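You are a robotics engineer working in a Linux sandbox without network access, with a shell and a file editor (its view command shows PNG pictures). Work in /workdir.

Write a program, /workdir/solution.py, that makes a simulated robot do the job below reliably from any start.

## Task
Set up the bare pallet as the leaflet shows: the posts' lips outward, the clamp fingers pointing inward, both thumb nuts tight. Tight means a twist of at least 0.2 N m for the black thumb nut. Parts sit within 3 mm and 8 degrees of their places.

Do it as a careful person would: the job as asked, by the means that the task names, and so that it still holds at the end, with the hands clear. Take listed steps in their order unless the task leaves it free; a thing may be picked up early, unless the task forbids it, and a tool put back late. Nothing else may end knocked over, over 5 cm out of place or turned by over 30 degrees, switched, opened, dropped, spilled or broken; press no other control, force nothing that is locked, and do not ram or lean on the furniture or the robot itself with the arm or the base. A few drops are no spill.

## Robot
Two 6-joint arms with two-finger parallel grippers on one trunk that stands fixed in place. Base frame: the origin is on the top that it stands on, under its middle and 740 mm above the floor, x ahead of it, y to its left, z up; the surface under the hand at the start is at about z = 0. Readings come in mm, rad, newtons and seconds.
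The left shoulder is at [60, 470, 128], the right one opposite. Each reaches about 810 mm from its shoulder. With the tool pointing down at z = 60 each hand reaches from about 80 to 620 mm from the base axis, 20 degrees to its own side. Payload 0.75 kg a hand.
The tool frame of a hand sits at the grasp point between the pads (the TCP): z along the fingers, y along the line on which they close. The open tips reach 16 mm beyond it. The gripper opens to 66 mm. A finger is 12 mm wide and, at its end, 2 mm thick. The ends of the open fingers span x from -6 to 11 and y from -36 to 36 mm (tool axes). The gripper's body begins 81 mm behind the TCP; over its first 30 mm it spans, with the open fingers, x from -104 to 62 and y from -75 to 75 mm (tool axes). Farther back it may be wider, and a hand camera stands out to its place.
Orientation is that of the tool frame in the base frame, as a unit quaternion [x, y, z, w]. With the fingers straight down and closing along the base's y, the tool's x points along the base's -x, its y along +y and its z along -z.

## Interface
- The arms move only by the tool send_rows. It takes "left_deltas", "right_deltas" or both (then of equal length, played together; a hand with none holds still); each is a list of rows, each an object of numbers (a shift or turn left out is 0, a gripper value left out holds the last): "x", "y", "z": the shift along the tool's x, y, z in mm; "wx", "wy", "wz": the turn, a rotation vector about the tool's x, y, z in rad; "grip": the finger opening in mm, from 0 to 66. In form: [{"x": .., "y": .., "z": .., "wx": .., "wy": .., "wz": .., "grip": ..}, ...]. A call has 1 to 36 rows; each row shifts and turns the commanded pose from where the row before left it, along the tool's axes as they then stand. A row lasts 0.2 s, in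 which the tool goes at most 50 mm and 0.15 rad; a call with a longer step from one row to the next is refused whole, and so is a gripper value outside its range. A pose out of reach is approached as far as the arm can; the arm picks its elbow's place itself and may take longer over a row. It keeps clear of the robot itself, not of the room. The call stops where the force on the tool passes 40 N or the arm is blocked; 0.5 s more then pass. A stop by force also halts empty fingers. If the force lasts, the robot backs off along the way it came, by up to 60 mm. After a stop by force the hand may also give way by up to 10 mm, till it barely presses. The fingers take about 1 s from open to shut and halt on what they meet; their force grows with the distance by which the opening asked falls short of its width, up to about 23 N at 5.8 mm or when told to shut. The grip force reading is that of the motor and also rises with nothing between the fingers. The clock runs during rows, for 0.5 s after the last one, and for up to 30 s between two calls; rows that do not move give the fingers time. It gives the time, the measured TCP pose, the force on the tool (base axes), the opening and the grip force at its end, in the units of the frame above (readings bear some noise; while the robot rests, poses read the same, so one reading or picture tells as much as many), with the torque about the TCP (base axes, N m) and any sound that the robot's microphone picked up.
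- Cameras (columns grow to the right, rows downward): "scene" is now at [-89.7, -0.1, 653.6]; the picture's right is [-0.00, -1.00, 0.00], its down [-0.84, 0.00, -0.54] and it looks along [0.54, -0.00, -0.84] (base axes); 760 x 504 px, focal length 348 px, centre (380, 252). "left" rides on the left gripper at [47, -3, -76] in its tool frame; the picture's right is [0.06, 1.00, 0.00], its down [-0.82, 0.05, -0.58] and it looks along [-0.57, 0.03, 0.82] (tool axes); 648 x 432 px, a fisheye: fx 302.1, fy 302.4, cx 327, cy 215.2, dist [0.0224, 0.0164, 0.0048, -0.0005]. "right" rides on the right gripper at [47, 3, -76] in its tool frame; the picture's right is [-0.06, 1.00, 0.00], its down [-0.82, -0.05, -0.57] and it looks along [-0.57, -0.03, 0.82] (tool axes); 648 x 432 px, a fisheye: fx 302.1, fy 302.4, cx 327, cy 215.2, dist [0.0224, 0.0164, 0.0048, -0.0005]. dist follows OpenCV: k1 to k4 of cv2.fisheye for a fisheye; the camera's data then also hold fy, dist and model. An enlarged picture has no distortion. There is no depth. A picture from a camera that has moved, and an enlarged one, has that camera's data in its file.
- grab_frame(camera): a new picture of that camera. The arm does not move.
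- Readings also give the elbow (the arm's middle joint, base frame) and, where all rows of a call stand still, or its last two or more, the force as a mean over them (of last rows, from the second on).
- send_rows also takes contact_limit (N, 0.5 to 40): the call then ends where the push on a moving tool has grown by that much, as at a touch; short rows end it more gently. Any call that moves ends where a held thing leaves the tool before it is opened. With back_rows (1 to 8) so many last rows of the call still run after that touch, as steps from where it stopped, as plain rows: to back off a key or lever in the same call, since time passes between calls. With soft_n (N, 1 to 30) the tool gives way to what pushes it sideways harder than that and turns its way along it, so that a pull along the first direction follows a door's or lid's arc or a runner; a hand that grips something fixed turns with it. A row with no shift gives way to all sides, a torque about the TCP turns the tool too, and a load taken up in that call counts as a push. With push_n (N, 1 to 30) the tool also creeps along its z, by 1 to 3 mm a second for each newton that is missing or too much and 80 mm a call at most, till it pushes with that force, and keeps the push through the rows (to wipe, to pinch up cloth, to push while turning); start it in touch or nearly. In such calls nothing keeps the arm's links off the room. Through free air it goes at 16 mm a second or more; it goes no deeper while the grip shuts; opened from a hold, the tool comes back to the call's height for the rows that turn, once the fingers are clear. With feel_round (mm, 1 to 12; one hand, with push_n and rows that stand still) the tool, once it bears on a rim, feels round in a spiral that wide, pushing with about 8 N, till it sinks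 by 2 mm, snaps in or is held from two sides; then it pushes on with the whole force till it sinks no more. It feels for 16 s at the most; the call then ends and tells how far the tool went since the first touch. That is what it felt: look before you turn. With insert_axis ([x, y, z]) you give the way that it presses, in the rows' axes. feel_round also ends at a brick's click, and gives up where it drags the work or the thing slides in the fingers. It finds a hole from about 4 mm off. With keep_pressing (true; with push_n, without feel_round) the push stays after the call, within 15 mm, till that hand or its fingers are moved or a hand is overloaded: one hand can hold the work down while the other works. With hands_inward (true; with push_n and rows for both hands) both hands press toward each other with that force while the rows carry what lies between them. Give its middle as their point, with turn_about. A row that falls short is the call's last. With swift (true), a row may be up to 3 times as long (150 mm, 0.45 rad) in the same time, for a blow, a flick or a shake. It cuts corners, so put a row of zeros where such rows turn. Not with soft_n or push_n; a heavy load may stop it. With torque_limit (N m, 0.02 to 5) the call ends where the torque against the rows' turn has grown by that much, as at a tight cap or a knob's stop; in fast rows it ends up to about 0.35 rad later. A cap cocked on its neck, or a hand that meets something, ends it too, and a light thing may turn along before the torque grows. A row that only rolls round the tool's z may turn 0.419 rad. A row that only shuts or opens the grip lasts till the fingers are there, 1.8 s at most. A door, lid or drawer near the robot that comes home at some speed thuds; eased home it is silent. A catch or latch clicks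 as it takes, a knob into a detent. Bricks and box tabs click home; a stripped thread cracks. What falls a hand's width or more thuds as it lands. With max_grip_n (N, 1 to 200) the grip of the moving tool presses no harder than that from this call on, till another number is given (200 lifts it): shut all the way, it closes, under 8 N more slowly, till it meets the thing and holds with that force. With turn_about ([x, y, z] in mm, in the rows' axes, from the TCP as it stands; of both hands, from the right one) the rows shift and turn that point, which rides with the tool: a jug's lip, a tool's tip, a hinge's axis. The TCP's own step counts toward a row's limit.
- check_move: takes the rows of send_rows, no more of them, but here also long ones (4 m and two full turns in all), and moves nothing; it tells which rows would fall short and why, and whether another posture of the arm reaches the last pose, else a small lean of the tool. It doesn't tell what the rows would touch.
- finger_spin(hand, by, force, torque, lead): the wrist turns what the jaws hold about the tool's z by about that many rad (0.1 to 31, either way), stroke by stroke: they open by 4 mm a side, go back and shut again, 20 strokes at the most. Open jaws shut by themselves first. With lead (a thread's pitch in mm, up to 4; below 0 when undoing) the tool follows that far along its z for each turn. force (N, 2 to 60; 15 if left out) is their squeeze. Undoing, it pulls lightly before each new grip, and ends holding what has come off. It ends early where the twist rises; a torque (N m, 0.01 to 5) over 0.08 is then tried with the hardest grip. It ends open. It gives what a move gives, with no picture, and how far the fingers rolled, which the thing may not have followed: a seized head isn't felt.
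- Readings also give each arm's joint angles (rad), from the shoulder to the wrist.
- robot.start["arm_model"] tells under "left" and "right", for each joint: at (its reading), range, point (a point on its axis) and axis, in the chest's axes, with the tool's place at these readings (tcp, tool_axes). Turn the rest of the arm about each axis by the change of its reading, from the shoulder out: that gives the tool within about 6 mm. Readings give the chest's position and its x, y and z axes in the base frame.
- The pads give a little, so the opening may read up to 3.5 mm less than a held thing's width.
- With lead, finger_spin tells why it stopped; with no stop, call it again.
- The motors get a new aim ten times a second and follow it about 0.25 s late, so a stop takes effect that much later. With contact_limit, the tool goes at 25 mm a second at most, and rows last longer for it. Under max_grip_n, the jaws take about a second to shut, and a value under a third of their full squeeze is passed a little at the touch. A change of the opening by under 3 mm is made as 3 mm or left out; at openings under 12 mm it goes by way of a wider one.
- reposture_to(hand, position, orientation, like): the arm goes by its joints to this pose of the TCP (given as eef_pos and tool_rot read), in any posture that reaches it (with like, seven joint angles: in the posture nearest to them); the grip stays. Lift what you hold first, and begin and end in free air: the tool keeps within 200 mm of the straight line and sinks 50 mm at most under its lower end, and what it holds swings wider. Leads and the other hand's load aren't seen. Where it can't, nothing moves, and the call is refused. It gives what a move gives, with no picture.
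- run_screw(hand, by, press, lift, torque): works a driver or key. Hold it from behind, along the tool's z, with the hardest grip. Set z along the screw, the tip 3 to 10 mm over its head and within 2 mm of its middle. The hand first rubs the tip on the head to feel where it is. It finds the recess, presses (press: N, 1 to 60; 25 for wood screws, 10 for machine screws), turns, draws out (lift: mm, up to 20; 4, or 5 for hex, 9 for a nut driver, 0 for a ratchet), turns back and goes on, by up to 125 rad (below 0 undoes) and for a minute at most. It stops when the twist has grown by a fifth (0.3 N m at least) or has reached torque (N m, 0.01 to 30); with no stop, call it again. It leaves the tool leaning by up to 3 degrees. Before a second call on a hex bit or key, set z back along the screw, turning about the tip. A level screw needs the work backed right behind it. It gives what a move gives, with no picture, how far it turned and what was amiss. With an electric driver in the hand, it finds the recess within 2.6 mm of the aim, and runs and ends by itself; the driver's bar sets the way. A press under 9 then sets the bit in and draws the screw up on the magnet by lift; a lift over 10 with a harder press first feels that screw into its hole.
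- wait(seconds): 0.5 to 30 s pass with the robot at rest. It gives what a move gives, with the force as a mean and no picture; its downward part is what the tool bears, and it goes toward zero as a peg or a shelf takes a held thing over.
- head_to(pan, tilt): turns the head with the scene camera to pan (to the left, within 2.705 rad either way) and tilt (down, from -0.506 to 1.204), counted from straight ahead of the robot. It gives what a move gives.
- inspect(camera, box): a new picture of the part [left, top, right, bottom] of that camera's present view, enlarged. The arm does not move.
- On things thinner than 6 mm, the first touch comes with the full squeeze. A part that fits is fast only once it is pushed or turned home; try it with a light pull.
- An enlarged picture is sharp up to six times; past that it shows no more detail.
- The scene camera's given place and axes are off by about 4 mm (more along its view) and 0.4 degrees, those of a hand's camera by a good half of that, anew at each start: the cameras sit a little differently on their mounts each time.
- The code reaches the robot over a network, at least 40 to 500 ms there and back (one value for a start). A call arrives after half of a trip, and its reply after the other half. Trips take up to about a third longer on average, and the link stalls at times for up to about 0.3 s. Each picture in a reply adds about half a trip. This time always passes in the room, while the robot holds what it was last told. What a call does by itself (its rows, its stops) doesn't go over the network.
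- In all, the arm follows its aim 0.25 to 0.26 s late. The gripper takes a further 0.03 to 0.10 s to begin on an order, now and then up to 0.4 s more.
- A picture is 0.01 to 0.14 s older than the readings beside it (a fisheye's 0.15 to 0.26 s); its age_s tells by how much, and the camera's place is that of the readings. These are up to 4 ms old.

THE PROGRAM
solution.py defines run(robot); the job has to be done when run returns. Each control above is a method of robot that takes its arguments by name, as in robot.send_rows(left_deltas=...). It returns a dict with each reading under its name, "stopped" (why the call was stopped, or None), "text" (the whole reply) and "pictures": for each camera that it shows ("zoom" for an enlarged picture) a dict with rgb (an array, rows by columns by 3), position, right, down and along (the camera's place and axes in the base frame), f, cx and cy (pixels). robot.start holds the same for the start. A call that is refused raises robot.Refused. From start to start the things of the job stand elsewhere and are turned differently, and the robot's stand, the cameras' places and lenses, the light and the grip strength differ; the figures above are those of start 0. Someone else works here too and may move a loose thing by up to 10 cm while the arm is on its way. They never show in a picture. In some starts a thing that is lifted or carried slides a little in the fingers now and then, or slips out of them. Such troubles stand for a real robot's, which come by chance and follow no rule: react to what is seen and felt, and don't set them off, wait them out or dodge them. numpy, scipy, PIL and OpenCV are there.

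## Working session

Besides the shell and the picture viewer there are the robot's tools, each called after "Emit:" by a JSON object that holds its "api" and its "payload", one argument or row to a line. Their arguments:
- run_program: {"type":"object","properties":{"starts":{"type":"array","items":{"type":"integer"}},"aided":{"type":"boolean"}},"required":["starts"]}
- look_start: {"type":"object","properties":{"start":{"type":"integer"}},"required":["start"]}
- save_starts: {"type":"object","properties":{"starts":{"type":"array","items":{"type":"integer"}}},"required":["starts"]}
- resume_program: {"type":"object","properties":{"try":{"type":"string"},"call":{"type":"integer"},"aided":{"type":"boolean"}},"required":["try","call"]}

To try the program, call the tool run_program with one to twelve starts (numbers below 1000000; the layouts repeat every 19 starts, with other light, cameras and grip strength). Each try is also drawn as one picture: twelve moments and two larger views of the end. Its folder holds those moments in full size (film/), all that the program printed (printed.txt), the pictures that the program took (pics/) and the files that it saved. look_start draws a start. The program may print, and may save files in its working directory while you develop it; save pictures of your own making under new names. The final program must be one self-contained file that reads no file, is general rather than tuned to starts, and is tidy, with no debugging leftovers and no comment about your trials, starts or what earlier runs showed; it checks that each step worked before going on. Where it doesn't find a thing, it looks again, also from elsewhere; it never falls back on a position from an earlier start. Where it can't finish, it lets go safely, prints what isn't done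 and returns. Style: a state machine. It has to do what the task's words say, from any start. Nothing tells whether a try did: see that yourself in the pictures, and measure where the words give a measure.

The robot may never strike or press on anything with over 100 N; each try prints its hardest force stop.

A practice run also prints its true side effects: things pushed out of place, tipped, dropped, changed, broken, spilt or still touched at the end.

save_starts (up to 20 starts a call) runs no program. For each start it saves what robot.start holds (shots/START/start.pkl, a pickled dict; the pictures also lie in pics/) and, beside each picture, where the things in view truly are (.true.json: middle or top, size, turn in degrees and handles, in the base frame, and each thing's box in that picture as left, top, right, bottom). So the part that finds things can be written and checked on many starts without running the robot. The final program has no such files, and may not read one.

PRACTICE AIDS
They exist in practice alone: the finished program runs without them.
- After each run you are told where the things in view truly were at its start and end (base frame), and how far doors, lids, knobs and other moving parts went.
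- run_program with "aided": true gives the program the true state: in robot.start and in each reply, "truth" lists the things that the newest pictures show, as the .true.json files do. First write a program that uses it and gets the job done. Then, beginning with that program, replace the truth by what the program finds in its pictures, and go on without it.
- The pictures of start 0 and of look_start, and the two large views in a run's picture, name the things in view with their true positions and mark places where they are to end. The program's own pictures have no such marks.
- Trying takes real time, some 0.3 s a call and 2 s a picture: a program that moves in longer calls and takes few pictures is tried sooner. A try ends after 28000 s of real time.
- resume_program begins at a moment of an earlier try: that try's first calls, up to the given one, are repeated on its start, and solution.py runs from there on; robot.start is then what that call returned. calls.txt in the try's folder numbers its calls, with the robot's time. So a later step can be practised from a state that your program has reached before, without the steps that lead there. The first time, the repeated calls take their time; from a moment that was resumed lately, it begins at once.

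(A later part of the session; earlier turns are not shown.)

```bash
cd /workdir; cat src/p4_survey.py
```

```text
# ------------------------------------------------------------------ what stands where on the bench

BENCH_LEVEL = 128.0               # the brightness to which the bare bench is scaled in a survey
BENCH_NEAR, BENCH_SIDE = -40.0, 600.0
MAST = Shape([drum(62, 0, 15, 'black'), box(-42, 42, -42, 42, 0, 60, 'black', 50),
              Solid(oblong(-15, 35, -25, 25, 0), oblong(-150, -100, -25, 25, 400), 'black', 50)])
ARM_BASE = Shape([drum(112, 0, 22, 'black'), drum(80, 0, 125, 'black'), box(-200, 0, -80, 80, 0, 100, 'black', 50)])


@dataclass(eq=False)
class Thing:
    kind: Kind
    pose: np.ndarray
    seat: np.ndarray = None       # the place in the pallet's frame that it has been fitted to
    tight: bool = False

    @property
    def middle(self):
        return apply(self.pose, self.kind.shape.middle)


def resting(kind, down, turn=0.0, place=(0, 0, 0)):
    """The pose in which that direction of the kind points down, with its middle over the place."""
    R = rot_z(turn) @ (rot_x(math.pi) if down[2] > 0.5 else rot(np.cross(down, -UP) * math.pi / 2))
    middle, lowest = R @ kind.shape.middle, -(kind.shape.corners @ down).max()
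    return pose(R, np.subtract(place, [middle[0], middle[1], lowest]))


def turns_of(kind, down, step):
    """The turns about the vertical that differ for a thing that rests so."""
    if kind.round and abs(down[2]) > 0.5:
        return [0.0]
    return np.arange(0, math.pi / 2 if kind is BLOCK else 2 * math.pi, step)


def merit(fit):
    """How well a fitted shape explains the picture, up to 1."""
    return (fit.count + 0.5 * fit.faint_count) / (fit.total + 0.5 * fit.faint_total + 4)


class Spots:
    """Where a view shows each colour that the parts are spotted by."""

    def __init__(self, view):
        self.view, self.step = view, max(1, round(1.5 * view.scale(view.at_height(view.size / 2, 0)[0])))
        small = view.image[::self.step, ::self.step]
        rows, columns = np.indices(small.shape[:2]) * self.step
        self.ground = view.at_height(np.c_[columns.ravel(), rows.ravel()], 0).reshape(small.shape)
        self.inside = (self.ground[..., 0] > BENCH_NEAR) & (abs(self.ground[..., 1]) < BENCH_SIDE)
        self.level = np.median(small[self.inside & (self.ground[..., 0] < 600)], 0)
        r, g, b = np.moveaxis(small / self.level, 2, 0)
        grey = (r + g + b) / 3
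        around = cv2.medianBlur(np.clip(100 * grey, 1, 255).astype(np.uint8), 41) / 100
        self.masks = {'blue': (b > 1.8 * r) & (b > 1.3 * g) & (b > 0.3), 'green': (g > 1.5 * r) & (g > 1.3 * b) & (g > 0.25),
                      'red': (r > 2 * g) & (r > 2 * b) & (r > 0.4), 'brass': (r > 2 * b) & (g > 1.6 * b) & (r < 2 * g) & (r > 0.25)}
        neutral = np.maximum(r, b) < 1.3 * np.minimum(r, b)
        self.masks.update(slate=neutral & (abs(grey - 0.55) < 0.11), white=neutral & (grey > 1.2),
                          plain=neutral & (abs(grey / around - 1) > 0.17))
        self.masks.update(black=neutral & (grey < 0.52), metal=neutral & (grey > 0.42))
        self.bare = neutral & (abs(grey - 0.95) < 0.27)

    def covered(self, items, grow=3):
        """The pixels that the (shape, pose) pairs cover."""
        mask = np.zeros(self.inside.shape, np.uint8)
        for shape, T in items:
            for solid in shape.solids:
                corners = (self.view.project(apply(T, solid.corners)) / self.step).clip(-5000, 5000)
                cv2.fillConvexPoly(mask, cv2.convexHull(np.rint(corners).astype(np.int32)), 1)
        return cv2.dilate(mask, np.ones((2 * grow + 1,) * 2, np.uint8)) > 0

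    def agreement(self, shape, T):
        """The share of the shape's picture that has its material's colour, for the worst material."""
        outlines = [np.rint(self.view.project(apply(T, s.corners)) / self.step).astype(np.int32) for s in shape.solids]
        low = np.maximum(np.vstack(outlines).min(0), 0)
        high = np.minimum(np.vstack(outlines).max(0) + 1, self.inside.shape[::-1])
        if (high <= low).any():
            return 0.0
        materials = sorted({solid.material for solid in shape.solids})
        labels = np.zeros((high - low)[::-1], np.uint8)
        for k in np.argsort([-norm(apply(T, solid.middle) - self.view.eye) for solid in shape.solids]):
            cv2.fillConvexPoly(labels, cv2.convexHull(outlines[k] - low), 1 + materials.index(shape.solids[k].material))
        shares = []
        for k, material in enumerate(materials):
            core = cv2.erode((labels == k + 1).astype(np.uint8), np.ones((3, 3), np.uint8), borderValue=0) > 0
            shares.append((self.masks[material][low[1]:high[1], low[0]:high[0]][core].sum() + 5) / (core.sum() + 5))
        return min(shares)

    def strongest(self, mask, size):
        """The pixel round which the mask is densest, over about 'size' mm, and how dense it is there."""
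        density = cv2.GaussianBlur(mask.astype(np.float32), (0, 0), size / 1.6)
        _, most, _, where = cv2.minMaxLoc(density)
        return np.array(where) * float(self.step), most

    def patches(self, cue, smallest):
        """The ground points under each patch of that colour."""
        count, labels, stats, _ = cv2.connectedComponentsWithStats((self.masks[cue] & self.inside).astype(np.uint8))
        return [self.ground[labels == k] for k in range(1, count) if stats[k, cv2.CC_STAT_AREA] > smallest]


class Bench:
    """What is known of the bench. The pallet, as first seen from the head, fixes the frame."""

    def __init__(self, shoulders):
        self.robot = [(MAST, np.eye(4))] + [(ARM_BASE, pose(None, (*s[:2], 0))) for s in shoulders]
        self.pallet = self.head_camera = self.leaflet = None
        self.wall = 900.0
        self.things = []
        self.refuted = []         # (kind, place) where a closer look found no such thing

    def others(self, but=None):
        return [(PALLET, self.pallet)] + [(t.kind.shape, t.pose) for t in self.things if t is not but]

    def missing(self, kind):
        return (len(kind.seats) or 2) - sum(t.kind is kind for t in self.things)

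    def floor_under(self, point):
        """The height of what would bear a thing at that point."""
        bearers = [(PALLET, self.pallet, PALLET_TOP)]
        bearers += [(BLOCK.shape, t.pose, BLOCK_TOP) for t in self.things if t.kind is BLOCK]
        return max([top for shape, T, top in bearers if shape.solids[0].distance(apply(inv(T), [[*point[:2], 10]]))[0] < 0] + [0.0])

    # ---- from the head

    def survey(self, view):
        """Brings all up to date from a view of the whole bench. Tells whether the pallet showed."""
        if self.head_camera is not None:
            view.pose = self.head_camera
        spots = Spots(view)
        view.image *= (BENCH_LEVEL / spots.level).astype(np.float32)
        if not self.find_pallet(view, spots):
            return False
        spots = Spots(view)
        self.find_furniture(spots)
        for thing in [t for t in self.things if t.seat is None]:
            fit = fit_shape(thing.kind.shape, [view], thing.pose, spread([0.5 * DEG, 0.5 * DEG, 3 * DEG], [3, 3, 0.5]),
                            others=self.others(thing), reach=5)
            if merit(fit) < 0.5:
                self.things.remove(thing)
        self.search(spots)
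        return True

    def find_pallet(self, view, spots):
        others = self.others()[1:]
        for guess in self.pallet_guesses(view, spots):
            on_bench = spread([0.001 * DEG, 0.001 * DEG, 3 * DEG], [10, 10, 0.01])
            start = search_shape(PALLET, view, guess, on_bench, 20, np.linspace(-2, 2, 5) * DEG, others).pose
            fit = fit_shape(PALLET, [view], guess, on_bench, start, others, reach=8)
            if self.head_camera is None:
                seen = fit_shape(PALLET, [view], fit.pose, spread(0.5 * DEG, 4), pivot=view.eye, reach=8)
                if seen.share > 0.7:
                    view.pose = self.head_camera = fit.pose @ inv(seen.pose) @ view.pose
                    fit.share = seen.share
            if fit.share > 0.7:
                self.pallet = fit.pose
                for thing in self.things:
                    thing.pose = thing.pose if thing.seat is None else self.pallet @ thing.seat
                return True
        return False

    def pallet_guesses(self, view, spots):
        if self.pallet is not None:
            yield self.pallet
        for patch in sorted(spots.patches('white', 4000), key=lambda points: points[:, 0].mean()):
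            top = view.eye + (patch - view.eye) * (1 - PALLET_TOP / view.eye[2])
            middle, sides, angle = cv2.minAreaRect(top[:, :2].astype(np.float32))
            for turn in (0, 180):
                R = rot_z((angle + turn + 90 * (sides[1] > sides[0])) * DEG)
                yield pose(R, np.r_[middle, PALLET_TOP] - R[:, 0] * PALLET.middle[0])

    def find_furniture(self, spots):
        """Finds the wall behind the bench and the foot of the leaflet."""
        x = spots.ground[..., 0]
        for near in np.arange(self.pallet[0, 3] + 150, 1000, 5):
            strip = spots.inside & (abs(x - near) < 5)
            if not strip.any() or spots.bare[strip].mean() < 0.15:
                self.wall = near
                break
        spots.inside &= ~spots.covered([(PALLET, self.pallet)]) & (x > self.pallet[0, 3]) & (x < self.wall)
        white = np.vstack(spots.patches('white', 250) or [np.zeros((0, 3))])[:, :2]
        bins = np.rint(white[:, 1] / 10)
        foot = np.array([white[bins == k][white[bins == k, 0].argmin()] for k in np.unique(bins)])
        if len(foot) > 25:
            nearest = foot[np.argsort(foot[:, 0])[:len(foot) * 2 // 3]]
            sideways, forward = cv2.fitLine(nearest[:, ::-1].astype(np.float32), cv2.DIST_L1, 0, 0.01, 0.01).ravel()[:2]
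            R = rot_z(-math.atan(forward / sideways))
            foot, front = foot @ R[:2, :2], np.median(nearest @ R[:2, 0])
            span = foot[abs(foot[:, 0] - front) < 12, 1]
            self.leaflet = pose(R @ rot_y(LEAFLET_LEAN), R @ [front, (span.min() + span.max()) / 2, 0])
        spots.inside = (x > BENCH_NEAR) & (x < self.wall - 15) & (abs(spots.ground[..., 1]) < BENCH_SIDE)

    # ---- from any camera

    def search(self, spots, shut_out=()):
        """Looks for the missing things: first on the bare bench, then on the pallet and blocks too."""
        fixed = [*self.robot, *shut_out] + ([(LEAFLET, self.leaflet)] if self.leaflet is not None else [])
        for thorough, cue in [(False, cue) for cue in ('slate', *COLOURS, 'plain')] + [(True, 'plain')]:
            kinds = [kind for kind in (BLOCK, *PARTS) if kind.cue == cue]
            if not any(map(self.missing, kinds)):
                continue
            known = [item for item in self.others() if item[0] not in (PALLET, BLOCK.shape) or cue in ('slate', 'plain') and not thorough]
            mask = spots.masks[cue] & spots.inside & ~spots.covered(fixed, 2) & ~spots.covered(known)
            size, least = (25, 0.5) if cue == 'slate' else (8, 0.45) if thorough else (5, 0.15)
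            for _ in range(40):
                pixel, density = spots.strongest(mask, size)
                if density < least or not any(map(self.missing, kinds)):
                    break
                thing = self.identify(spots, kinds, pixel)
                if thing and self.missing(thing.kind):
                    self.things.append(thing)
                    mask &= ~spots.covered([(thing.kind.shape, thing.pose)])
                cv2.circle(mask.view(np.uint8), tuple(int(p / spots.step) for p in pixel), size + 2, 0, -1)

    def poses_at(self, view, kind, pixel):
        """The poses in which a thing of that kind could rest with its middle at the pixel."""
        for floor in (0.0, BLOCK_TOP, PALLET_TOP)[:1 if kind is BLOCK else 3]:
            for down in kind.rests:
                foot = floor + (kind.shape.corners[:, 2].min() if floor and down[2] < 0 else 0.0)     # a peg is in a hole
                x, y, _ = view.at_height(pixel, apply(resting(kind, down), kind.shape.middle)[2] + foot)[0]
                if kind is BLOCK or self.floor_under((x, y)) == floor:
                    for turn in turns_of(kind, down, (6 if kind is BLOCK else 15) * DEG):
                        yield resting(kind, down, turn, (x, y, foot))

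    def identify(self, spots, kinds, pixel):
        """The thing of one of these kinds that best explains the picture round the pixel, if any does."""
        view = spots.view
        place = view.at_height(pixel, 20)[0]
        others = [(shape, T) for shape, T in self.others() if norm(apply(T, shape.middle) - place) < shape.radius + 110]
        loose, fits = spread([1 * DEG, 1 * DEG, 15 * DEG], [20, 20, 0.7]), []
        for kind in kinds:
            if any(kind is k and norm(p[:2] - place[:2]) < 25 for k, p in self.refuted):
                continue
            reach, trials = view.scale(place) * (30 if kind is BLOCK else 16), []
            for T in self.poses_at(view, kind, pixel):
                edges = visible_edges(kind.shape, T, view, others)
                shift, score = best_shift(view, T, edges, reach)
                trials.append((score * len(edges) / (len(edges) + 15), T, edges, shift))
            for score, T, edges, shift in sorted(trials, key=lambda trial: -trial[0])[:6]:
                if score > 0.15:
                    start = slid(view, T, edges, shift, apply(T, kind.shape.middle), loose)
                    fit = fit_shape(kind.shape, [view], T, loose, start, others)
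                    shown = (fit.total + fit.faint_total) / len(visible_edges(kind.shape, fit.pose, view) or [1])
                    worth = merit(fit) * min(1, shown / 0.6) * min(1, spots.agreement(kind.shape, fit.pose) / 0.8)
                    fits.append((worth * (1 if T[2, 2] > 0.9 else 0.96), Thing(kind, fit.pose), fit))
        best, thing, fit = max(fits, key=lambda found: found[0], default=(0, None, None))
        if DEBUG is not None: DEBUG.append((pixel, fits))  #DBG
        return thing if best > 0.63 else None
DEBUG = None  #DBG
```

```bash
cd /workdir; cat src/p5_plan.py
```

```text
# ------------------------------------------------------------------ choosing grasps and places

MARGINS = (2, 4, 7, 11, 16)       # sideways room that is tested for
ROOM_COST = np.array([np.inf, 9.0, 3.0, 0.0])
TRAVEL_HEIGHT = 130.0             # of the lowest point of hand and load
RISE = 48.0                       # by which open fingers come clear of any part
LOOK_HEIGHT = 22.0                # over the mouth of a hole, from where the pallet is first sighted
STEEPEST = 56 * DEG
STAGE_COST = 8.0
PAD_MIDDLE, TIP = 4.0, 16.0       # of the gripper's pads along the tool's x, and their end along its z


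def grid(*ranges):
    """Points that fill a box; each range is (from, to, count)."""
    return np.stack(np.meshgrid(*(np.linspace(*r) for r in ranges)), -1).reshape(-1, len(ranges))


def finger_points(opening):
    """Points along the long edges and the outer faces of the gripper's fingers."""
    points = []
    for solid in fingers(opening).solids:
        back, front = solid.corners[:4], solid.corners[4:]
        count = 7 if front[0, 2] > 0 else 4
        for share in np.linspace(0, 1, count):
            section = back + share * (front - back)
            points += [section, (section + np.roll(section, 1, 0)) / 2]
    return np.vstack(points)


HAND_BODY = np.vstack([grid((-30, 30, 5), (-76, 76, 11), (-115, -81, 2)), grid((-104, -40, 5), (-30, 30, 5), (-150, -81, 3)),
                       grid((34, 64, 3), (-22, 22, 4), (-110, -66, 3)), grid((-45, 45, 3), (-45, 45, 3), (-250, -170, 3))])


@functools.lru_cache(maxsize=None)
def grasps_of(kind):
    """Hand poses in the kind's frame, and what each costs. Those in one row differ only by a spin of a round part."""
    rows, costs = [], []
    for grip in kind.grips:
        for depth, cost in ((7, 0.0), (3, 3.0)):
            for tilt in np.arange(48) * 7.5 * DEG:
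                hands = [pose(rot_z(heading) @ rot_y(math.pi + tilt), grip) @ pose(None, (-PAD_MIDDLE, 0, depth - TIP))
                         for heading in kind.headings or np.arange(24) * 15 * DEG]
                rows += [hands] if kind.round else [[hand] for hand in hands]
            costs += [cost] * (len(rows) - len(costs))
    return np.array(rows), np.array(costs)


class Relief:
    """The heights of all that stands on the bench, as a map."""
    CELL, CORNER, CELLS = 2.0, np.array([-260.0, -760.0]), (620, 760)

    def __init__(self, bench, but=None):
        items = bench.robot + bench.others(but) + ([(LEAFLET, bench.leaflet)] if bench.leaflet is not None else [])
        heights = np.zeros(self.CELLS, np.float32)
        for corners in sorted((apply(T, s.corners) for shape, T in items for s in shape.solids), key=lambda c: c[:, 2].max()):
            cells = np.rint((corners[:, :2] - self.CORNER)[:, ::-1] / self.CELL * 16).astype(np.int32)
            cv2.fillConvexPoly(heights, cv2.convexHull(cells), float(corners[:, 2].max()), shift=4)
        heights[int((bench.wall - 15 - self.CORNER[0]) / self.CELL):] = 2000
        self.heights = heights
        self.levels = np.array([self.widened(margin) for margin in MARGINS])

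    def widened(self, margin):
        size = 2 * round(margin / self.CELL) + 1
        return cv2.dilate(self.heights, cv2.getStructuringElement(cv2.MORPH_ELLIPSE, (size, size)))

    def cells(self, points):
        cells = np.rint((points[..., :2] - self.CORNER) / self.CELL).astype(int).clip(0, np.subtract(self.CELLS, 1))
        return cells[..., 0], cells[..., 1]

    def room(self, hands, points, above, first):
        """For each hand pose, at how many of three margins from 'first' on its points stay 'above' all."""
        points = points @ np.swapaxes(hands[:, :3, :3], 1, 2) + hands[:, None, :3, 3]
        rows, columns = self.cells(points)
        return (self.levels[first:first + 3, rows, columns] + above < points[..., 2]).all(2).sum(0)

    def hand_room(self, hands, opening):
        return np.minimum(self.room(hands, finger_points(opening), 1.4, 0), self.room(hands, HAND_BODY, 9.0, 2))


def strain(q):
    """What a posture costs: much near the ends of the joints' ranges, and no end beyond them."""
    slack = np.minimum(q - JOINTS_LOW, JOINTS_HIGH - q)
    cost = 3 * (np.maximum(1 - slack / 0.3, 0) ** 2).sum(-1) + 0.5 * q[..., 3] ** 2 + 0.03 * q[..., 5] ** 2
    return np.where((slack > 0).all(-1) & (slack[..., 5] > 0.15), cost, np.inf)


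def pointing_down(place, heading=0.0, lean=0.0):
    """A hand pose that faces that heading, with its fingers leaning forward by so much."""
    return pose(rot_z(heading) @ rot_y(math.pi - lean), place)


def parking(arm):
    return pointing_down((*(arm.shoulder[:2] + [270, 0]), 220))


def route(arm, T, relief, load=None):
    """Joints that take the hand up, across and down to T, clear of all. 'load' is points in the hand's frame."""
    points = np.vstack([finger_points(WIDE_OPEN), HAND_BODY] + ([] if load is None else [load]))
    for extra, via in ((0, []), (50, []), (100, []), (50, [arm.joints_for(parking(arm))])):
        rises = [max(TRAVEL_HEIGHT + extra - apply(hand, points)[:, 2].min(), 0) for hand in (arm.pose, T)]
        up, down = ([arm.joints_for(arm.raised(hand, height) if height else hand) for height in np.linspace(0, rise, 2 + int(rise / 24))]
                    for hand, rise in zip((arm.pose, T), rises))
        stops = [up[-1], *via, down[-1]]
        across = [q for a, b in zip(stops, stops[1:]) for q in arm.joint_line(a, b, 42)]
        if relief.room(np.array([arm.pose_at(q) for q in across]), points, 15.0, 2).min() > 0:
            return up[1:] + across + down[-2::-1]
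    raise Trouble('there is no clear way for the hand')


@dataclass
class Place:
    """Where a part can be put, and what it will still cost to seat it from there."""
    pose: np.ndarray
    seat: np.ndarray = None
    further: float = 0.0


class Planner:
    """Chooses how one loose part gets to a free seat: at once, or by way of a new grip on the bench."""

    def __init__(self, arms, bench, thing, gap):
        self.arms, self.bench, self.thing, self.kind = arms, bench, thing, thing.kind
        self.opening = min(WIDE_OPEN, self.kind.width + 2 * gap)
        self.relief = Relief(bench, but=thing)
        self.grasps, self.grasp_costs = grasps_of(self.kind)
        self.seats = [Place(bench.pallet @ seat, seat) for seat in self.kind.seats
                      if not any(other.seat is seat for other in bench.things)]

    def costs(self, arm, grasps, T, rise, seating=False):
        """What each grasp costs with the part at T, from where it has to rise straight up by so much."""
        hands = (T @ grasps).reshape(-1, 4, 4)
        cost = np.full(len(hands), np.inf)
        keep = np.flatnonzero((-hands[:, 2, 2] > math.cos(STEEPEST)) & (abs(hands[:, 2, 1]) < 0.4))
        for height in (0.0, rise, None):
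            if len(keep):
                above = (arm.raised(hands[keep], TRAVEL_HEIGHT + 40 - hands[keep, 2, 3]) if height is None
                         else hands[keep] + np.outer([0, 0, height, 0], [0, 0, 0, 1]))
                extra = strain(arm.joints_for(above))
                cost[keep] = extra if height == 0 else np.maximum(cost[keep], extra / (1 if height else 3))
                keep = keep[np.isfinite(extra)]
        if len(keep):
            hands = hands[keep]
            cost[keep] += ROOM_COST[self.relief.hand_room(hands, self.opening)]
            cost[keep] += (np.arccos(-hands[:, 2, 2].clip(-1, 1)) / (25 * DEG)) ** 2 + 40 * hands[:, 2, 1] ** 2
            if seating:
                cost[keep] += 4 * np.maximum(1 - self.marks_in_sight(arm, hands) / 20, 0)
        return cost.reshape(grasps.shape[:2])

    def marks_in_sight(self, arm, hands):
        cameras = hands @ arm.mount
        marks = apply(self.bench.pallet, PALLET.marks[::7, :3]) - UP * self.kind.entry
        x, y, z = np.moveaxis((marks - cameras[:, None, :3, 3]) @ cameras[:, :3, :3], 2, 0)
        return ((abs(x) < 1.3 * z) & (abs(y) < 0.75 * z) & (z < 260)).sum(1)

    def place_costs(self, arm, grasps, place):
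        seating = place.seat is not None
        return self.costs(arm, grasps, place.pose, max(RISE, seating * (self.kind.entry + LOOK_HEIGHT)), seating)

    def free_spots(self, count=14):
        """Bare spots on the bench, those first that both arms reach best."""
        spots = grid((100, 620, 27), (-440, 440, 45))
        cells = self.relief.cells(spots)
        crowding = sum(self.relief.widened(radius)[cells] > 0 for radius in (52, 66))
        rank = np.max([norm(spots - arm.shoulder[:2], axis=1) for arm in self.arms], 0) + 40 * crowding
        rank[self.relief.widened(40)[cells] > 0] = np.inf
        chosen = []
        for spot in spots[np.argsort(rank)[:np.isfinite(rank).sum()]]:
            if len(chosen) < count and all(norm(spot - other) > 35 + 3 * len(chosen) for other in chosen):
                chosen.append(spot)
        return chosen

    def stages(self):
        """Places on the bench for a new grip. The part stands there, unless it is upside down now."""
        seating = [np.min([self.place_costs(arm, self.grasps, seat).min(1) for seat in self.seats], 0) for arm in self.arms]
        stages = []
        for down in self.kind.rests[1:2] if self.thing.pose[2, 2] < -0.5 else self.kind.rests[:1]:
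            for spot in self.free_spots():
                for turn in turns_of(self.kind, down, 30 * DEG):
                    T = resting(self.kind, down, turn, (*spot, 0))
                    further = min((self.costs(arm, self.grasps, T, RISE).min(1) + rest + self.grasp_costs).min()
                                  for arm, rest in zip(self.arms, seating))
                    stages.append(Place(T, None, STAGE_COST + self.kind.wobble + min(further, 40.0)))
        return sorted(stages, key=lambda place: place.further)

    def best_place(self, arm, grasps, spent):
        """The cheapest (cost, row of grasps, spin, place), given what each row has cost so far."""
        best = (np.inf, 0, 0, None)
        if np.isfinite(spent).any():
            rows = np.flatnonzero(np.isfinite(spent))
            for kind_of_place in ('seats', 'stages'):
                for place in getattr(self, kind_of_place) if best[0] > spent.min() + STAGE_COST else ():
                    if spent.min() + place.further < best[0]:
                        total = self.place_costs(arm, grasps[rows], place) + spent[rows, None] + place.further
                        row, spin = np.unravel_index(total.argmin(), total.shape)
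                        best = min(best, (total[row, spin], rows[row], spin, place), key=lambda option: option[0])
        return best

    def pick(self, shunned):
        """The cheapest (cost, arm, grasp) by which to take the part. Hand poses like shunned ones cost more."""
        options = []
        for arm in self.arms:
            here = self.costs(arm, self.grasps, self.thing.pose, RISE)
            for other, hand in shunned:
                if other is arm:
                    alike = np.einsum('rsij,ij->rs', (self.thing.pose @ self.grasps)[..., :3, :3], hand[:3, :3])
                    here += 1 + 4 * np.maximum(alike - 2, 0)
            cost, row, _, _ = self.best_place(arm, self.grasps, here.min(1) + self.grasp_costs)
            options.append((cost, arm, self.grasps[row, here[row].argmin()]))
        return min(options, key=lambda option: option[0])

    def put(self, arm, held):
        """The cheapest place for the part as it is held (its pose in the hand's frame), or None."""
        spins = [pose(rot_z(turn)) for turn in (np.arange(24) * 15 * DEG if self.kind.round else [0.0])]
        _, _, spin, place = self.best_place(arm, np.array([[S @ inv(held) for S in spins]]), np.zeros(1))
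        return place and Place(place.pose @ spins[spin], place.seat)
```

```bash
cd /workdir; cat src/p6_job.py; cat dev/rec.py
```

```text
# ------------------------------------------------------------------ the job

MOST_SETBACKS = 14                # for one step of the leaflet
THREAD_PITCH, THREAD_LENGTH = 1.25, 7.5
NUT_GRIP_HEIGHT, NUT_OPENING = 23.0, 44.0
STROKE = 2.7                      # the last joint rolls between minus and plus this
TIGHT, TIGHT_ENOUGH = 0.40, 0.28  # N m beyond the wrist's own friction


class State(Enum):
    PREPARE = auto()
    SURVEY = auto()
    SEARCH = auto()
    PLAN = auto()
    APPROACH = auto()
    GRIP = auto()
    CARRY = auto()
    SET_DOWN = auto()
    ALIGN = auto()
    INSERT = auto()
    RELEASE = auto()
    REACH_NUT = auto()
    RUN_DOWN = auto()
    TIGHTEN = auto()
    VERIFY = auto()
    RECOVER = auto()
    GIVE_UP = auto()
    DONE = auto()


def turned(covariance, R):
    """A twist's covariance, given along the axes R, along the base's axes."""
    both = np.kron(np.eye(2), R)
    return both @ covariance @ both.T


def misfit(kind, T, goal):
    """How far a part at T is from the goal: sideways at its foot, upward, and in angle."""
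    foot = UP * kind.shape.corners[:, 2].min()
    off = apply(T, foot) - apply(goal, foot)
    angle = angle_between(T[:3, 2], goal[:3, 2]) if kind.round else norm(rotvec(T[:3, :3] @ goal[:3, :3].T))
    return norm(off[:2]), off[2], angle


class Job:
    """The state machine. Each state is a method that does one step, checks it and names the next state."""

    def __init__(self, robot):
        self.rig = Rig(robot)
        self.bench = Bench([arm.shoulder for arm in self.rig.arms])
        self.calibrated = []
        self.setbacks = collections.Counter()
        self.shunned = collections.defaultdict(list)
        self.arm = self.rig.arms[0]
        self.thing = self.planner = self.grasp = self.place = None
        self.held = None          # the pose of the part in the hand's frame, while it is gripped
        self.spin_joints = None

    def run(self):
        state = State.PREPARE
        while state is not State.DONE:
            trace('==', state.name, self.arm.name, self.thing and self.thing.kind.name)  #DBG
            try:
                state = getattr(self, state.name.lower())()
            except Trouble as trouble:
                print(f'{state.name.lower()}: {trouble}')
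                trace('TROUBLE', trouble)  #DBG
                self.setbacks[self.step] += 1
                state = (State.DONE if state is State.GIVE_UP else
                         State.GIVE_UP if self.setbacks[self.step] > MOST_SETBACKS else State.RECOVER)
        left = [kind.name for kind in PARTS if self.unfinished(kind)]
        print('Not done: ' + ', '.join(left) if left else 'The pallet is set up.')

    def unfinished(self, kind):
        done = [t for t in self.bench.things if t.kind is kind and t.seat is not None and (t.tight or kind is not NUT)]
        return len(done) < len(kind.seats)

    @property
    def step(self):
        """The kind of part that the leaflet calls for next."""
        return next(filter(self.unfinished, PARTS), None)

    # ---- helpers

    def travel(self, arm, T, **options):
        load = apply(self.held, self.thing.kind.shape.corners) if self.held is not None and arm is self.arm else None
        arm.follow(route(arm, T, Relief(self.bench, but=self.thing if load is not None else None), load), **options)
        if norm(arm.pose[:3, 3] - T[:3, 3]) > 30:
            raise Trouble(f'the {arm.name} hand did not get where it was sent')

    def park(self, but=None):
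        for arm in self.rig.arms:
            if arm is not but and norm(arm.pose[:3, 3] - parking(arm)[:3, 3]) > 30:
                self.travel(arm, parking(arm), grip=WIDE_OPEN)

    def sight(self, guesses, covariance, doubt):
        """Fits the present part in an enlarged picture from the hand. Returns its pose, or None."""
        shape = self.thing.kind.shape
        middle, others = apply(guesses[0], shape.middle), self.bench.others(self.thing)
        view = self.arm.look(middle, 2.3 * shape.radius + 2 * doubt)
        turns = (0.0,) if self.thing.kind.round and abs(guesses[0][2, 2]) > 0.9 else np.linspace(-1, 1, 3) * covariance[2, 2] ** 0.5
        fits = [search_shape(shape, view, T, covariance, doubt * view.scale(middle), turns, others) for T in guesses]
        fits = [fit_shape(shape, [view], T, covariance, fit.pose, others, reach=8) for T, fit in zip(guesses, fits)]
        fit = max(fits, key=merit)
        trace('sight', [round(merit(f), 2) for f in fits], '%.2f' % fit.share, d6(guesses[0], fit.pose), view=view, shape=self.thing.kind.name, T=fit.pose, others=others)  #DBG
        return fit.pose if merit(fit) > 0.35 else None

    def sight_held(self, doubt):
        """Checks that the part is still in the fingers, and measures how it sits there."""
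        if self.arm.opening < self.thing.kind.width - 6:
            raise Trouble(f'the {self.thing.kind.name} is not in the fingers')
        play = turned(spread(np.array([0.7, 4, 0.7]) * DEG, [3, 0.7, 3]), self.arm.pose[:3, :3])
        hand = self.arm.pose
        T = self.sight([hand @ self.held], play, doubt)
        if T is None:
            raise Trouble(f'the {self.thing.kind.name} does not show in the fingers')
        self.held = inv(self.arm.pose) @ T

    def sight_pallet(self):
        """Measures where the hand is over the pallet."""
        view, others = self.arm.look(), self.bench.others(self.thing)[1:]
        part = self.thing.pose if self.held is None else self.arm.pose @ self.held
        before = self.arm.pose  #DBG
        seen = self.arm.calibrate(view, self.bench.pallet, others + [(self.thing.kind.shape, part)])
        trace('pallet', seen, d6(before, self.arm.pose), view=view, shape='pallet', T=self.bench.pallet, others=others + [(self.thing.kind.shape, part)])  #DBG
        if not seen:
            raise Trouble('the pallet does not show where it should be')

    def let_go(self, rise=RISE, dither=0.0):
        arm = self.arm
        arm.relax()
        arm.set_grip(self.planner.opening)
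        self.held = None
        arm.glide(lifted(arm.pose, rise), 10, dither)

    # ---- getting to know the bench

    def prepare(self):
        """Clears the head's view, finds the pallet, and calibrates each arm over it."""
        for arm in self.rig.arms:
            if self.bench.pallet is None:
                arm.glide(parking(arm), 35, grip=WIDE_OPEN)
        for pan, tilt in ((0.0, 1.08), (0.0, 0.95), (0.3, 1.05), (-0.3, 1.05)):
            if self.bench.pallet is None:
                self.rig.call('head_to', pan=pan, tilt=tilt)
                self.rig.call('wait', seconds=0.5)
                self.bench.survey(self.rig.panorama())
        if self.bench.pallet is None:
            raise Trouble('the pallet does not show')
        for self.arm in [arm for arm in self.rig.arms if arm not in self.calibrated]:
            self.park()
            self.bench.survey(self.rig.panorama()) if self.setbacks else None
            self.calibrate(self.arm)
            self.calibrated.append(self.arm)
        return State.SURVEY

    def calibrate(self, arm):
        middle = apply(self.bench.pallet, PALLET.middle)[:2]
        outward = math.atan2(*(middle - arm.shoulder[:2])[::-1])
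        tips, views = arm.find_fingertips(), 0
        for turn, lean in ((0, 0), (80, 0), (-80, 0), (0, 25), (45, 10), (-45, 10)):
            if views < 4:
                heading = outward + turn * DEG
                place = np.r_[middle, 170] - rot_z(heading)[:, 0] * (80 + 2 * lean)
                self.travel(arm, arm.raised(pointing_down(place, heading, lean * DEG), 0))
                tips = tips or arm.find_fingertips()
                view = arm.look(); before = arm.pose  #DBG
                views += arm.calibrate(view, self.bench.pallet, self.bench.others()[1:])
                trace('cal', tips, views, d6(before, arm.pose), view=view, shape='pallet', T=self.bench.pallet, others=self.bench.others()[1:])  #DBG
        if not tips or views < 3:
            raise Trouble(f'the {arm.name} arm could not be calibrated')

    def survey(self):
        self.park()
        self.thing = None
        view = self.rig.panorama()
        seen = self.bench.survey(view)
        trace('survey', seen, self.bench.pallet[:2, 3], '%.2f' % (math.atan2(self.bench.pallet[1, 0], self.bench.pallet[0, 0]) / DEG), 'missing', [k.name for k in (BLOCK, *PARTS) if self.bench.missing(k)], things=[(t.kind.name, t.pose) for t in self.bench.things])  #DBG
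        if not seen:
            raise Trouble('the pallet does not show')
        return State.PLAN

    def search(self):
        """Looks for a part that the survey missed: more closely from the head, then from both hands."""
        kind = self.step
        self.park()
        self.bench.survey(self.rig.panorama(fine=True))
        for arm in self.rig.arms:
            for distance, heading in ((380, -80), (430, -55), (430, -25), (380, 5), (230, -45), (520, -40)):
                if self.bench.missing(kind):
                    self.arm, heading = arm, heading * DEG * arm.side
                    self.park(but=arm)
                    place = np.r_[arm.shoulder[:2], 200] + rot_z(heading)[:, 0] * distance
                    self.travel(arm, arm.raised(pointing_down(place, heading, -15 * DEG), 0))
                    self.bench.search_from_hand(arm.look())
        if self.bench.missing(kind):
            self.bench.refuted.clear()
            self.setbacks[kind] += 4
            raise Trouble(f'a {kind.name} is nowhere to be seen')
        return State.PLAN

    def plan(self):
        """Chooses the next part, the arm and the grasp."""
        kind = self.step
        if kind is None:
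            return State.VERIFY
        things = [thing for thing in self.bench.things if thing.kind is kind]
        for self.thing in things:
            if self.thing.seat is not None and kind is NUT and not self.thing.tight:
                return State.REACH_NUT
        loose = [thing for thing in things if thing.seat is None]
        if not loose:
            return State.SEARCH
        for gap in (11, 5):
            planners = [Planner(self.rig.arms, self.bench, thing, gap) for thing in loose]
            (cost, arm, self.grasp), self.planner = min(((p.pick(self.shunned[kind]), p) for p in planners), key=lambda o: o[0][0])
            if np.isfinite(cost):
                self.arm, self.thing = arm, self.planner.thing
                trace('plan', kind.name, self.thing.pose[:3, 3], 'up %.2f' % self.thing.pose[2, 2], arm.name, 'cost %.1f' % cost, 'tilt %.0f' % (math.acos(min(1, -(self.thing.pose @ self.grasp)[2, 2])) / DEG), gap)  #DBG
                return State.APPROACH
        self.bench.things = [thing for thing in self.bench.things if thing not in loose]
        raise Trouble(f'no hand can get at the {kind.name}')

    # ---- taking a part

    def approach(self):
        """Looks at the part from above it, then lowers the open fingers round it."""
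        arm, thing, kind = self.arm, self.thing, self.thing.kind
        self.park(but=arm)
        hand = thing.pose @ self.grasp
        self.travel(arm, arm.raised(hand, max(RISE, 102 - hand[2, 3])), dither=2, grip=self.planner.opening)
        alike = [thing.pose @ pose(rot_z(turn)) for turn in (SQUARE if kind.headings is SQUARE else [0.0])]
        T = self.sight(alike, spread([1 * DEG, 1 * DEG, 5 * DEG], [8, 8, 1.5]), 14)
        if T is None:
            self.bench.things.remove(thing)
            self.bench.refuted.append((kind, thing.middle))
            raise Trouble(f'the {kind.name} is not where it was seen')
        change, thing.pose = twist_between(thing.pose, T, thing.middle), T
        if norm(change[:3]) > 15 * DEG or norm(change[3:]) > 9:
            self.setbacks[kind] += 1
            return State.PLAN
        self.shunned[kind].append((arm, hand))
        above = arm.straight_line(arm.joints, lifted(T @ self.grasp, RISE - 8), 16)
        arm.follow(above + arm.straight_line(above[-1], T @ self.grasp, 10), dither=2)
        for _ in range(4):
            T = self.sight([thing.pose], spread([1 * DEG, 1 * DEG, 2 * DEG], [3, 3, 1.5]), 6)
            if T is None:
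                raise Trouble(f'the {kind.name} is not between the fingers')
            thing.pose, off = T, inv(arm.pose) @ T @ self.grasp
            trace('off', off[:3, 3], rotvec(off[:3, :3]) / DEG)  #DBG
            if (abs(off[:3, 3]) < [2.0, 2.0, 2.5]).all():
                return State.GRIP
            arm.glide(T @ self.grasp, dither=2)
        if norm(off[:3, 3]) > 5:
            raise Trouble('the hand does not come to rest at the part')
        return State.GRIP

    def grip(self):
        arm, kind = self.arm, self.thing.kind
        off = inv(arm.pose) @ self.thing.pose @ self.grasp
        arm.set_grip(0)
        trace('grip', arm.opening, arm.reading('finger_force'))  #DBG
        if not -5 < arm.opening - kind.width < 3:
            raise Trouble(f'the fingers did not close on the {kind.name}')
        self.held = pose(None, off[:3, 3] * [1, 0, 1]) @ inv(self.grasp)
        arm.glide(lifted(arm.pose, RISE), 7)
        self.sight_held(6)
        return State.CARRY

    def carry(self):
        arm, kind = self.arm, self.thing.kind
        self.place = self.planner.put(arm, self.held) or Place(self.thing.pose)
        height = kind.entry + LOOK_HEIGHT if self.place.seat is not None else 30.0
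        trace('place', self.place.pose[:3, 3], self.place.seat is not None, 'tilt %.0f' % (math.acos(min(1, -(self.place.pose @ inv(self.held))[2, 2])) / DEG), arm.joints_for(self.place.pose @ inv(self.held)))  #DBG
        self.travel(arm, lifted(self.place.pose, height) @ inv(self.held), dither=2)
        self.sight_held(6)
        return State.SET_DOWN if self.place.seat is None else State.ALIGN

    def set_down(self):
        """Stands the part on the bench, for a new grip."""
        arm, thing, goal = self.arm, self.thing, self.place.pose
        arm.glide(lifted(goal, 7) @ inv(self.held), 8, dither=2)
        self.sight_held(3)
        arm.press_down(8, 3)
        thing.pose = arm.pose @ self.held
        trace('down', d6(goal, thing.pose), arm.reading('contact_force'))  #DBG
        if thing.pose[2, 3] > goal[2, 3] + 5:
            raise Trouble(f'the {thing.kind.name} does not reach the bench')
        thing.pose = pose(goal[:3, :3], np.r_[thing.pose[:2, 3], goal[2, 3]])
        self.let_go()
        self.shunned[thing.kind].clear()
        self.setbacks[thing.kind] += 1
        return State.SURVEY

    # ---- fitting it

    def align(self):
        """Brings the part to rest just over its hole or stud."""
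        arm, kind = self.arm, self.thing.kind
        goal = lifted(self.place.pose, kind.entry + 4)
        self.sight_pallet()
        for attempt in range(5):
            arm.glide(goal @ inv(self.held), dither=2)
            self.sight_held(3)
            self.sight_pallet()
            aside, _, angle = misfit(kind, arm.pose @ self.held, goal)
            trace('align', d6(goal, arm.pose @ self.held), '%.1f %.1f' % (aside, angle / DEG))  #DBG
            if aside < 1.2 + 0.3 * attempt and angle < (1.5 + 0.4 * attempt) * DEG:
                return State.INSERT
        raise Trouble(f'the {kind.name} does not line up with its seat')

    def insert(self):
        """Presses the part home. Where it meets a rim, the hand feels round for the way in."""
        arm, kind = self.arm, self.thing.kind
        home = THREAD_LENGTH if kind is NUT else 0.0
        reply = arm.press_down(round(kind.entry / 3) + 8, 6)
        for attempt in range(3):
            self.sight_held(4)
            _, height, _ = misfit(kind, arm.pose @ self.held, self.place.pose)
            trace('insert', attempt, d6(self.place.pose, arm.pose @ self.held), arm.reading('contact_force'), reply['stopped'], text=reply['text'])  #DBG
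            if height < home + 2.2:
                return State.RELEASE
            reply = arm.press_down(10, 8 + 3 * attempt, feel_round=3)
        raise Trouble(f'the {kind.name} does not go home')

    def release(self):
        """Lets go, and checks from above that the part sits in its seat."""
        thing, goal = self.thing, self.place.pose
        thing.pose = lifted(goal, THREAD_LENGTH if thing.kind is NUT else 0.0)
        self.let_go(dither=1)
        thing.seat = self.place.seat
        if not self.is_seated():
            thing.seat = None
            raise Trouble(f'the {thing.kind.name} does not sit in its seat')
        print(f'{thing.kind.name} fitted')
        self.shunned[thing.kind].clear()
        return State.REACH_NUT if thing.kind is NUT else State.SURVEY

    def is_seated(self):
        thing = self.thing
        self.sight_pallet()
        T = self.sight([thing.pose], spread([1 * DEG, 1 * DEG, 2 * DEG], [0.5, 0.5, 4]), 4)
        if T is None:
            return False
        aside, height, angle = misfit(thing.kind, T, thing.pose)
        trace('seated', '%.1f %.1f %.1f' % (aside, height, angle / DEG))  #DBG
        if aside < 2.5 and height < 2.2 and angle < 6 * DEG:
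            return True
        thing.pose = T
        return False

    # ---- the thumb nuts

    def reach_nut(self):
        """Puts the open fingers round the nut, with the wrist's last axis as upright as the reach allows."""
        centre = apply(self.bench.pallet @ self.thing.seat, UP * NUT_GRIP_HEIGHT)
        options = []
        for arm in self.rig.arms:
            heading = math.atan2(*(centre - arm.shoulder)[1::-1])
            for lean in np.arange(0, 20, 0.5) * DEG:
                hand = pointing_down(centre + UP * 9, heading, lean) @ pose(None, (0, 0, 0))
                hand = pointing_down(centre - UP * 11, heading, lean) @ pose(None, (0, 0, -11))
                q = arm.joints_for(hand)
                if q[2] > JOINTS_LOW[2]:
                    options.append((lean / DEG + strain(q) + 0.3 * (arm is not self.arm), arm, hand))
        if not options:
            raise Trouble('no hand reaches the thumb nut')
        _, self.arm, hand = min(options, key=lambda option: option[0])
        arm = self.arm
        trace('nut', arm.name, hand[:3, 3], 'lean %.1f' % (math.acos(min(1, -hand[2, 2])) / DEG))  #DBG
        self.park(but=arm)
        self.travel(arm, arm.raised(hand, 30), dither=2, grip=NUT_OPENING)
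        self.sight_pallet()
        self.spin_pose = hand
        self.centre_on_nut()
        return State.RUN_DOWN

    def centre_on_nut(self):
        arm = self.arm
        for attempt in range(5):
            arm.glide(self.spin_pose, 8, dither=2)
            self.sight_pallet()
            off = arm.pose[:3, 3] - self.spin_pose[:3, 3]
            trace('centre', off)  #DBG
            if norm(off[:2]) < 1.2 + 0.3 * attempt and abs(off[2]) < 2.0:
                return
        raise Trouble('the hand does not come to rest at the thumb nut')

    def roll_to(self, angle, step, **options):
        """Rolls the wrist to that angle from its middle, clockwise as seen from the arm."""
        return self.arm.roll(angle + self.arm.side * self.arm.joints[5], step, **options)

    def run_down(self):
        """Spins the nut down its stud, stroke by stroke, till it meets the clamp finger."""
        arm = self.arm
        for _ in range(14):
            self.roll_to(-STROKE, 0.4)
            arm.set_grip(0)
            if abs(arm.opening - NUT.width) > 5:
                raise Trouble('the fingers did not close on the thumb nut')
            reply = self.roll_to(STROKE, 0.3, torque_limit=0.15)
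            trace('stroke', arm.pose[:3, 3] - self.spin_pose[:3, 3], arm.joints[5], arm.reading('wrist_torque'), arm.reading('contact_force'), arm.opening, reply['stopped'] and reply['stopped'][:50], text=reply['text'])  #DBG
            arm.set_grip(NUT_OPENING)
            off = arm.pose[:3, 3] - self.spin_pose[:3, 3]
            if reply['stopped'] or norm(off) > 2.5:
                self.roll_to(0, 0.4)
                self.centre_on_nut()
            if reply['stopped'] and self.nut_height() < 1.5:
                return State.TIGHTEN
        raise Trouble('the thumb nut does not run down')

    def nut_height(self):
        seat = self.bench.pallet @ self.thing.seat
        T = self.sight([self.thing.pose], spread(1 * DEG, [0.5, 0.5, 5]), 6)
        if T is None:
            raise Trouble('the thumb nut does not show on its stud')
        self.thing.pose = lifted(seat, T[2, 3] - seat[2, 3])
        trace('nut height', T[2, 3] - seat[2, 3])  #DBG
        return T[2, 3] - seat[2, 3]

    def twist(self):
        """Rolls on by a small step; returns the torque against it."""
        if self.arm.roll(0.04, 0.025)['stopped']:
            raise Trouble('the wrist was stopped')
        return -np.dot(self.arm.reading('wrist_torque'), self.arm.pose[:3, 2])

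    def tighten(self):
        """Turns the nut on in small steps till it resists with the torque wanted."""
        arm = self.arm
        self.roll_to(-0.6, 0.3)
        free = [self.twist() for _ in range(6)]
        friction = np.mean(free[1:])
        arm.set_grip(0)
        torques = [0.0]
        while len(torques) < 40 and torques[-1] < TIGHT and not max(torques) > max(TIGHT_ENOUGH, torques[-1] + 0.12):
            torques.append(self.twist() - friction)
        trace('tighten', np.array(free), np.array(torques), arm.opening, arm.reading('finger_force'))  #DBG
        arm.relax()
        arm.set_grip(NUT_OPENING)
        arm.glide(arm.raised(arm.pose, 25), 8)
        self.thing.tight = np.sort(torques)[-2:].mean() > TIGHT_ENOUGH
        if not self.thing.tight:
            raise Trouble('the thumb nut is not tight yet')
        self.thing.pose = self.bench.pallet @ self.thing.seat
        print(f'thumb nut tightened to {max(torques):.2f} N m')
        return State.SURVEY

    # ---- the end, and troubles

    def verify(self):
        return State.DONE

    def recover(self):
        """Gets the hand clear. A part that is still in it is carried on."""
        arm = self.arm
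        arm.relax()
        if self.held is not None and arm.opening > self.thing.kind.width - 6:
            self.sight_held(10) if False else None
            arm.glide(arm.raised(arm.pose, max(0, self.place.pose[2, 3] + self.thing.kind.entry + LOOK_HEIGHT - (arm.pose @ self.held)[2, 3]) if self.place else RISE), 8)
            return State.CARRY
        if self.held is not None:
            self.bench.things.remove(self.thing)
            self.held = None
        if arm.pose[2, 3] < 150:
            arm.set_grip(max(arm.opening, self.planner.opening if self.planner else 0))
            arm.glide(arm.raised(arm.pose, RISE), 8)
        return State.SURVEY if len(self.calibrated) == 2 else State.PREPARE

    def give_up(self):
        if self.held is not None:
            self.place = self.planner.stages[0]
            self.travel(self.arm, lifted(self.place.pose, 30) @ inv(self.held))
            self.set_down()
        self.park()
        return State.DONE


def run(robot):
    Job(robot).run()

# ---- recorder (development only)
import pickle, time, traceback, os
np.set_printoptions(precision=1, suppress=True, linewidth=200)
LOG, REPLIES, STATE = [], [], dict(n=0, t=0.0, truth=None, t0=time.time())
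def d6(A, B):
    t = twist_between(A, B, A[:3, 3]); return np.r_[t[3:], t[:3] / DEG]
def trace(*words, view=None, others=(), **extra):
    with np.printoptions(precision=2 if words[0] in ('tighten', 'stroke', 'place') else 1):
        line = '%d %.0f %s' % (STATE['n'], STATE['t'], ' '.join(str(w) for w in words).replace('np.float64', ''))
    with open('trace.txt', 'a') as f: f.write(line + '\n')
    if view is not None:
        extra['view'] = dict(rgb=cv2.imencode('.jpg', np.asarray(view.rgb, np.uint8), [1, 95])[1], pose=view.pose, read=view.read, focal=view.focal, centre=view.centre, bend=view.bend)
        names = {id(k.shape): k.name for k in (BLOCK, *PARTS)}
        extra['others'] = [(names.get(id(s), 'pallet'), T) for s, T in others]
        extra['blockers'] = [(s.solids[3].corners[4:, 1].max() * -2, T) for s, T in view.blockers]
    LOG.append(dict(line=line, tag=words[0], n=STATE['n'], truth=STATE['truth'], **extra))
class Recorder:
    def __init__(self, robot): self.robot, self.start, self.Refused = robot, robot.start, robot.Refused
    def __getattr__(self, name):
        def call(**k):
            STATE['n'] += 1
            try: r = getattr(self.robot, name)(**k)
            except self.Refused as e: REPLIES.append((name, k, str(e))); raise
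            STATE['t'] = r.get('time_s', STATE['t']); STATE['truth'] = r.get('truth') or STATE['truth']
            REPLIES.append((name, k, {a: ({c: {x: y for x, y in p.items() if x != 'rgb'} for c, p in b.items()} if a == 'pictures' else b) for a, b in r.items()}))
            snd = [l for l in r['text'].split('\n') if 'sound' in l or 'heard' in l or 'microph' in l]
            if snd: trace('SOUND', snd)
            return r
        return call
HOOK = lambda job: None
def run(robot):
    try:
        job = Job(Recorder(robot)); HOOK(job); job.run()
    except Exception: print(traceback.format_exc()[-900:])
    finally:
        print('real %.0f cpu %.0f' % (time.time() - STATE['t0'], time.process_time()))
        pickle.dump(LOG, open('log.pkl', 'wb')); pickle.dump(({a: b for a, b in robot.start.items() if a != 'pictures'}, REPLIES), open('replies.pkl', 'wb'))
```

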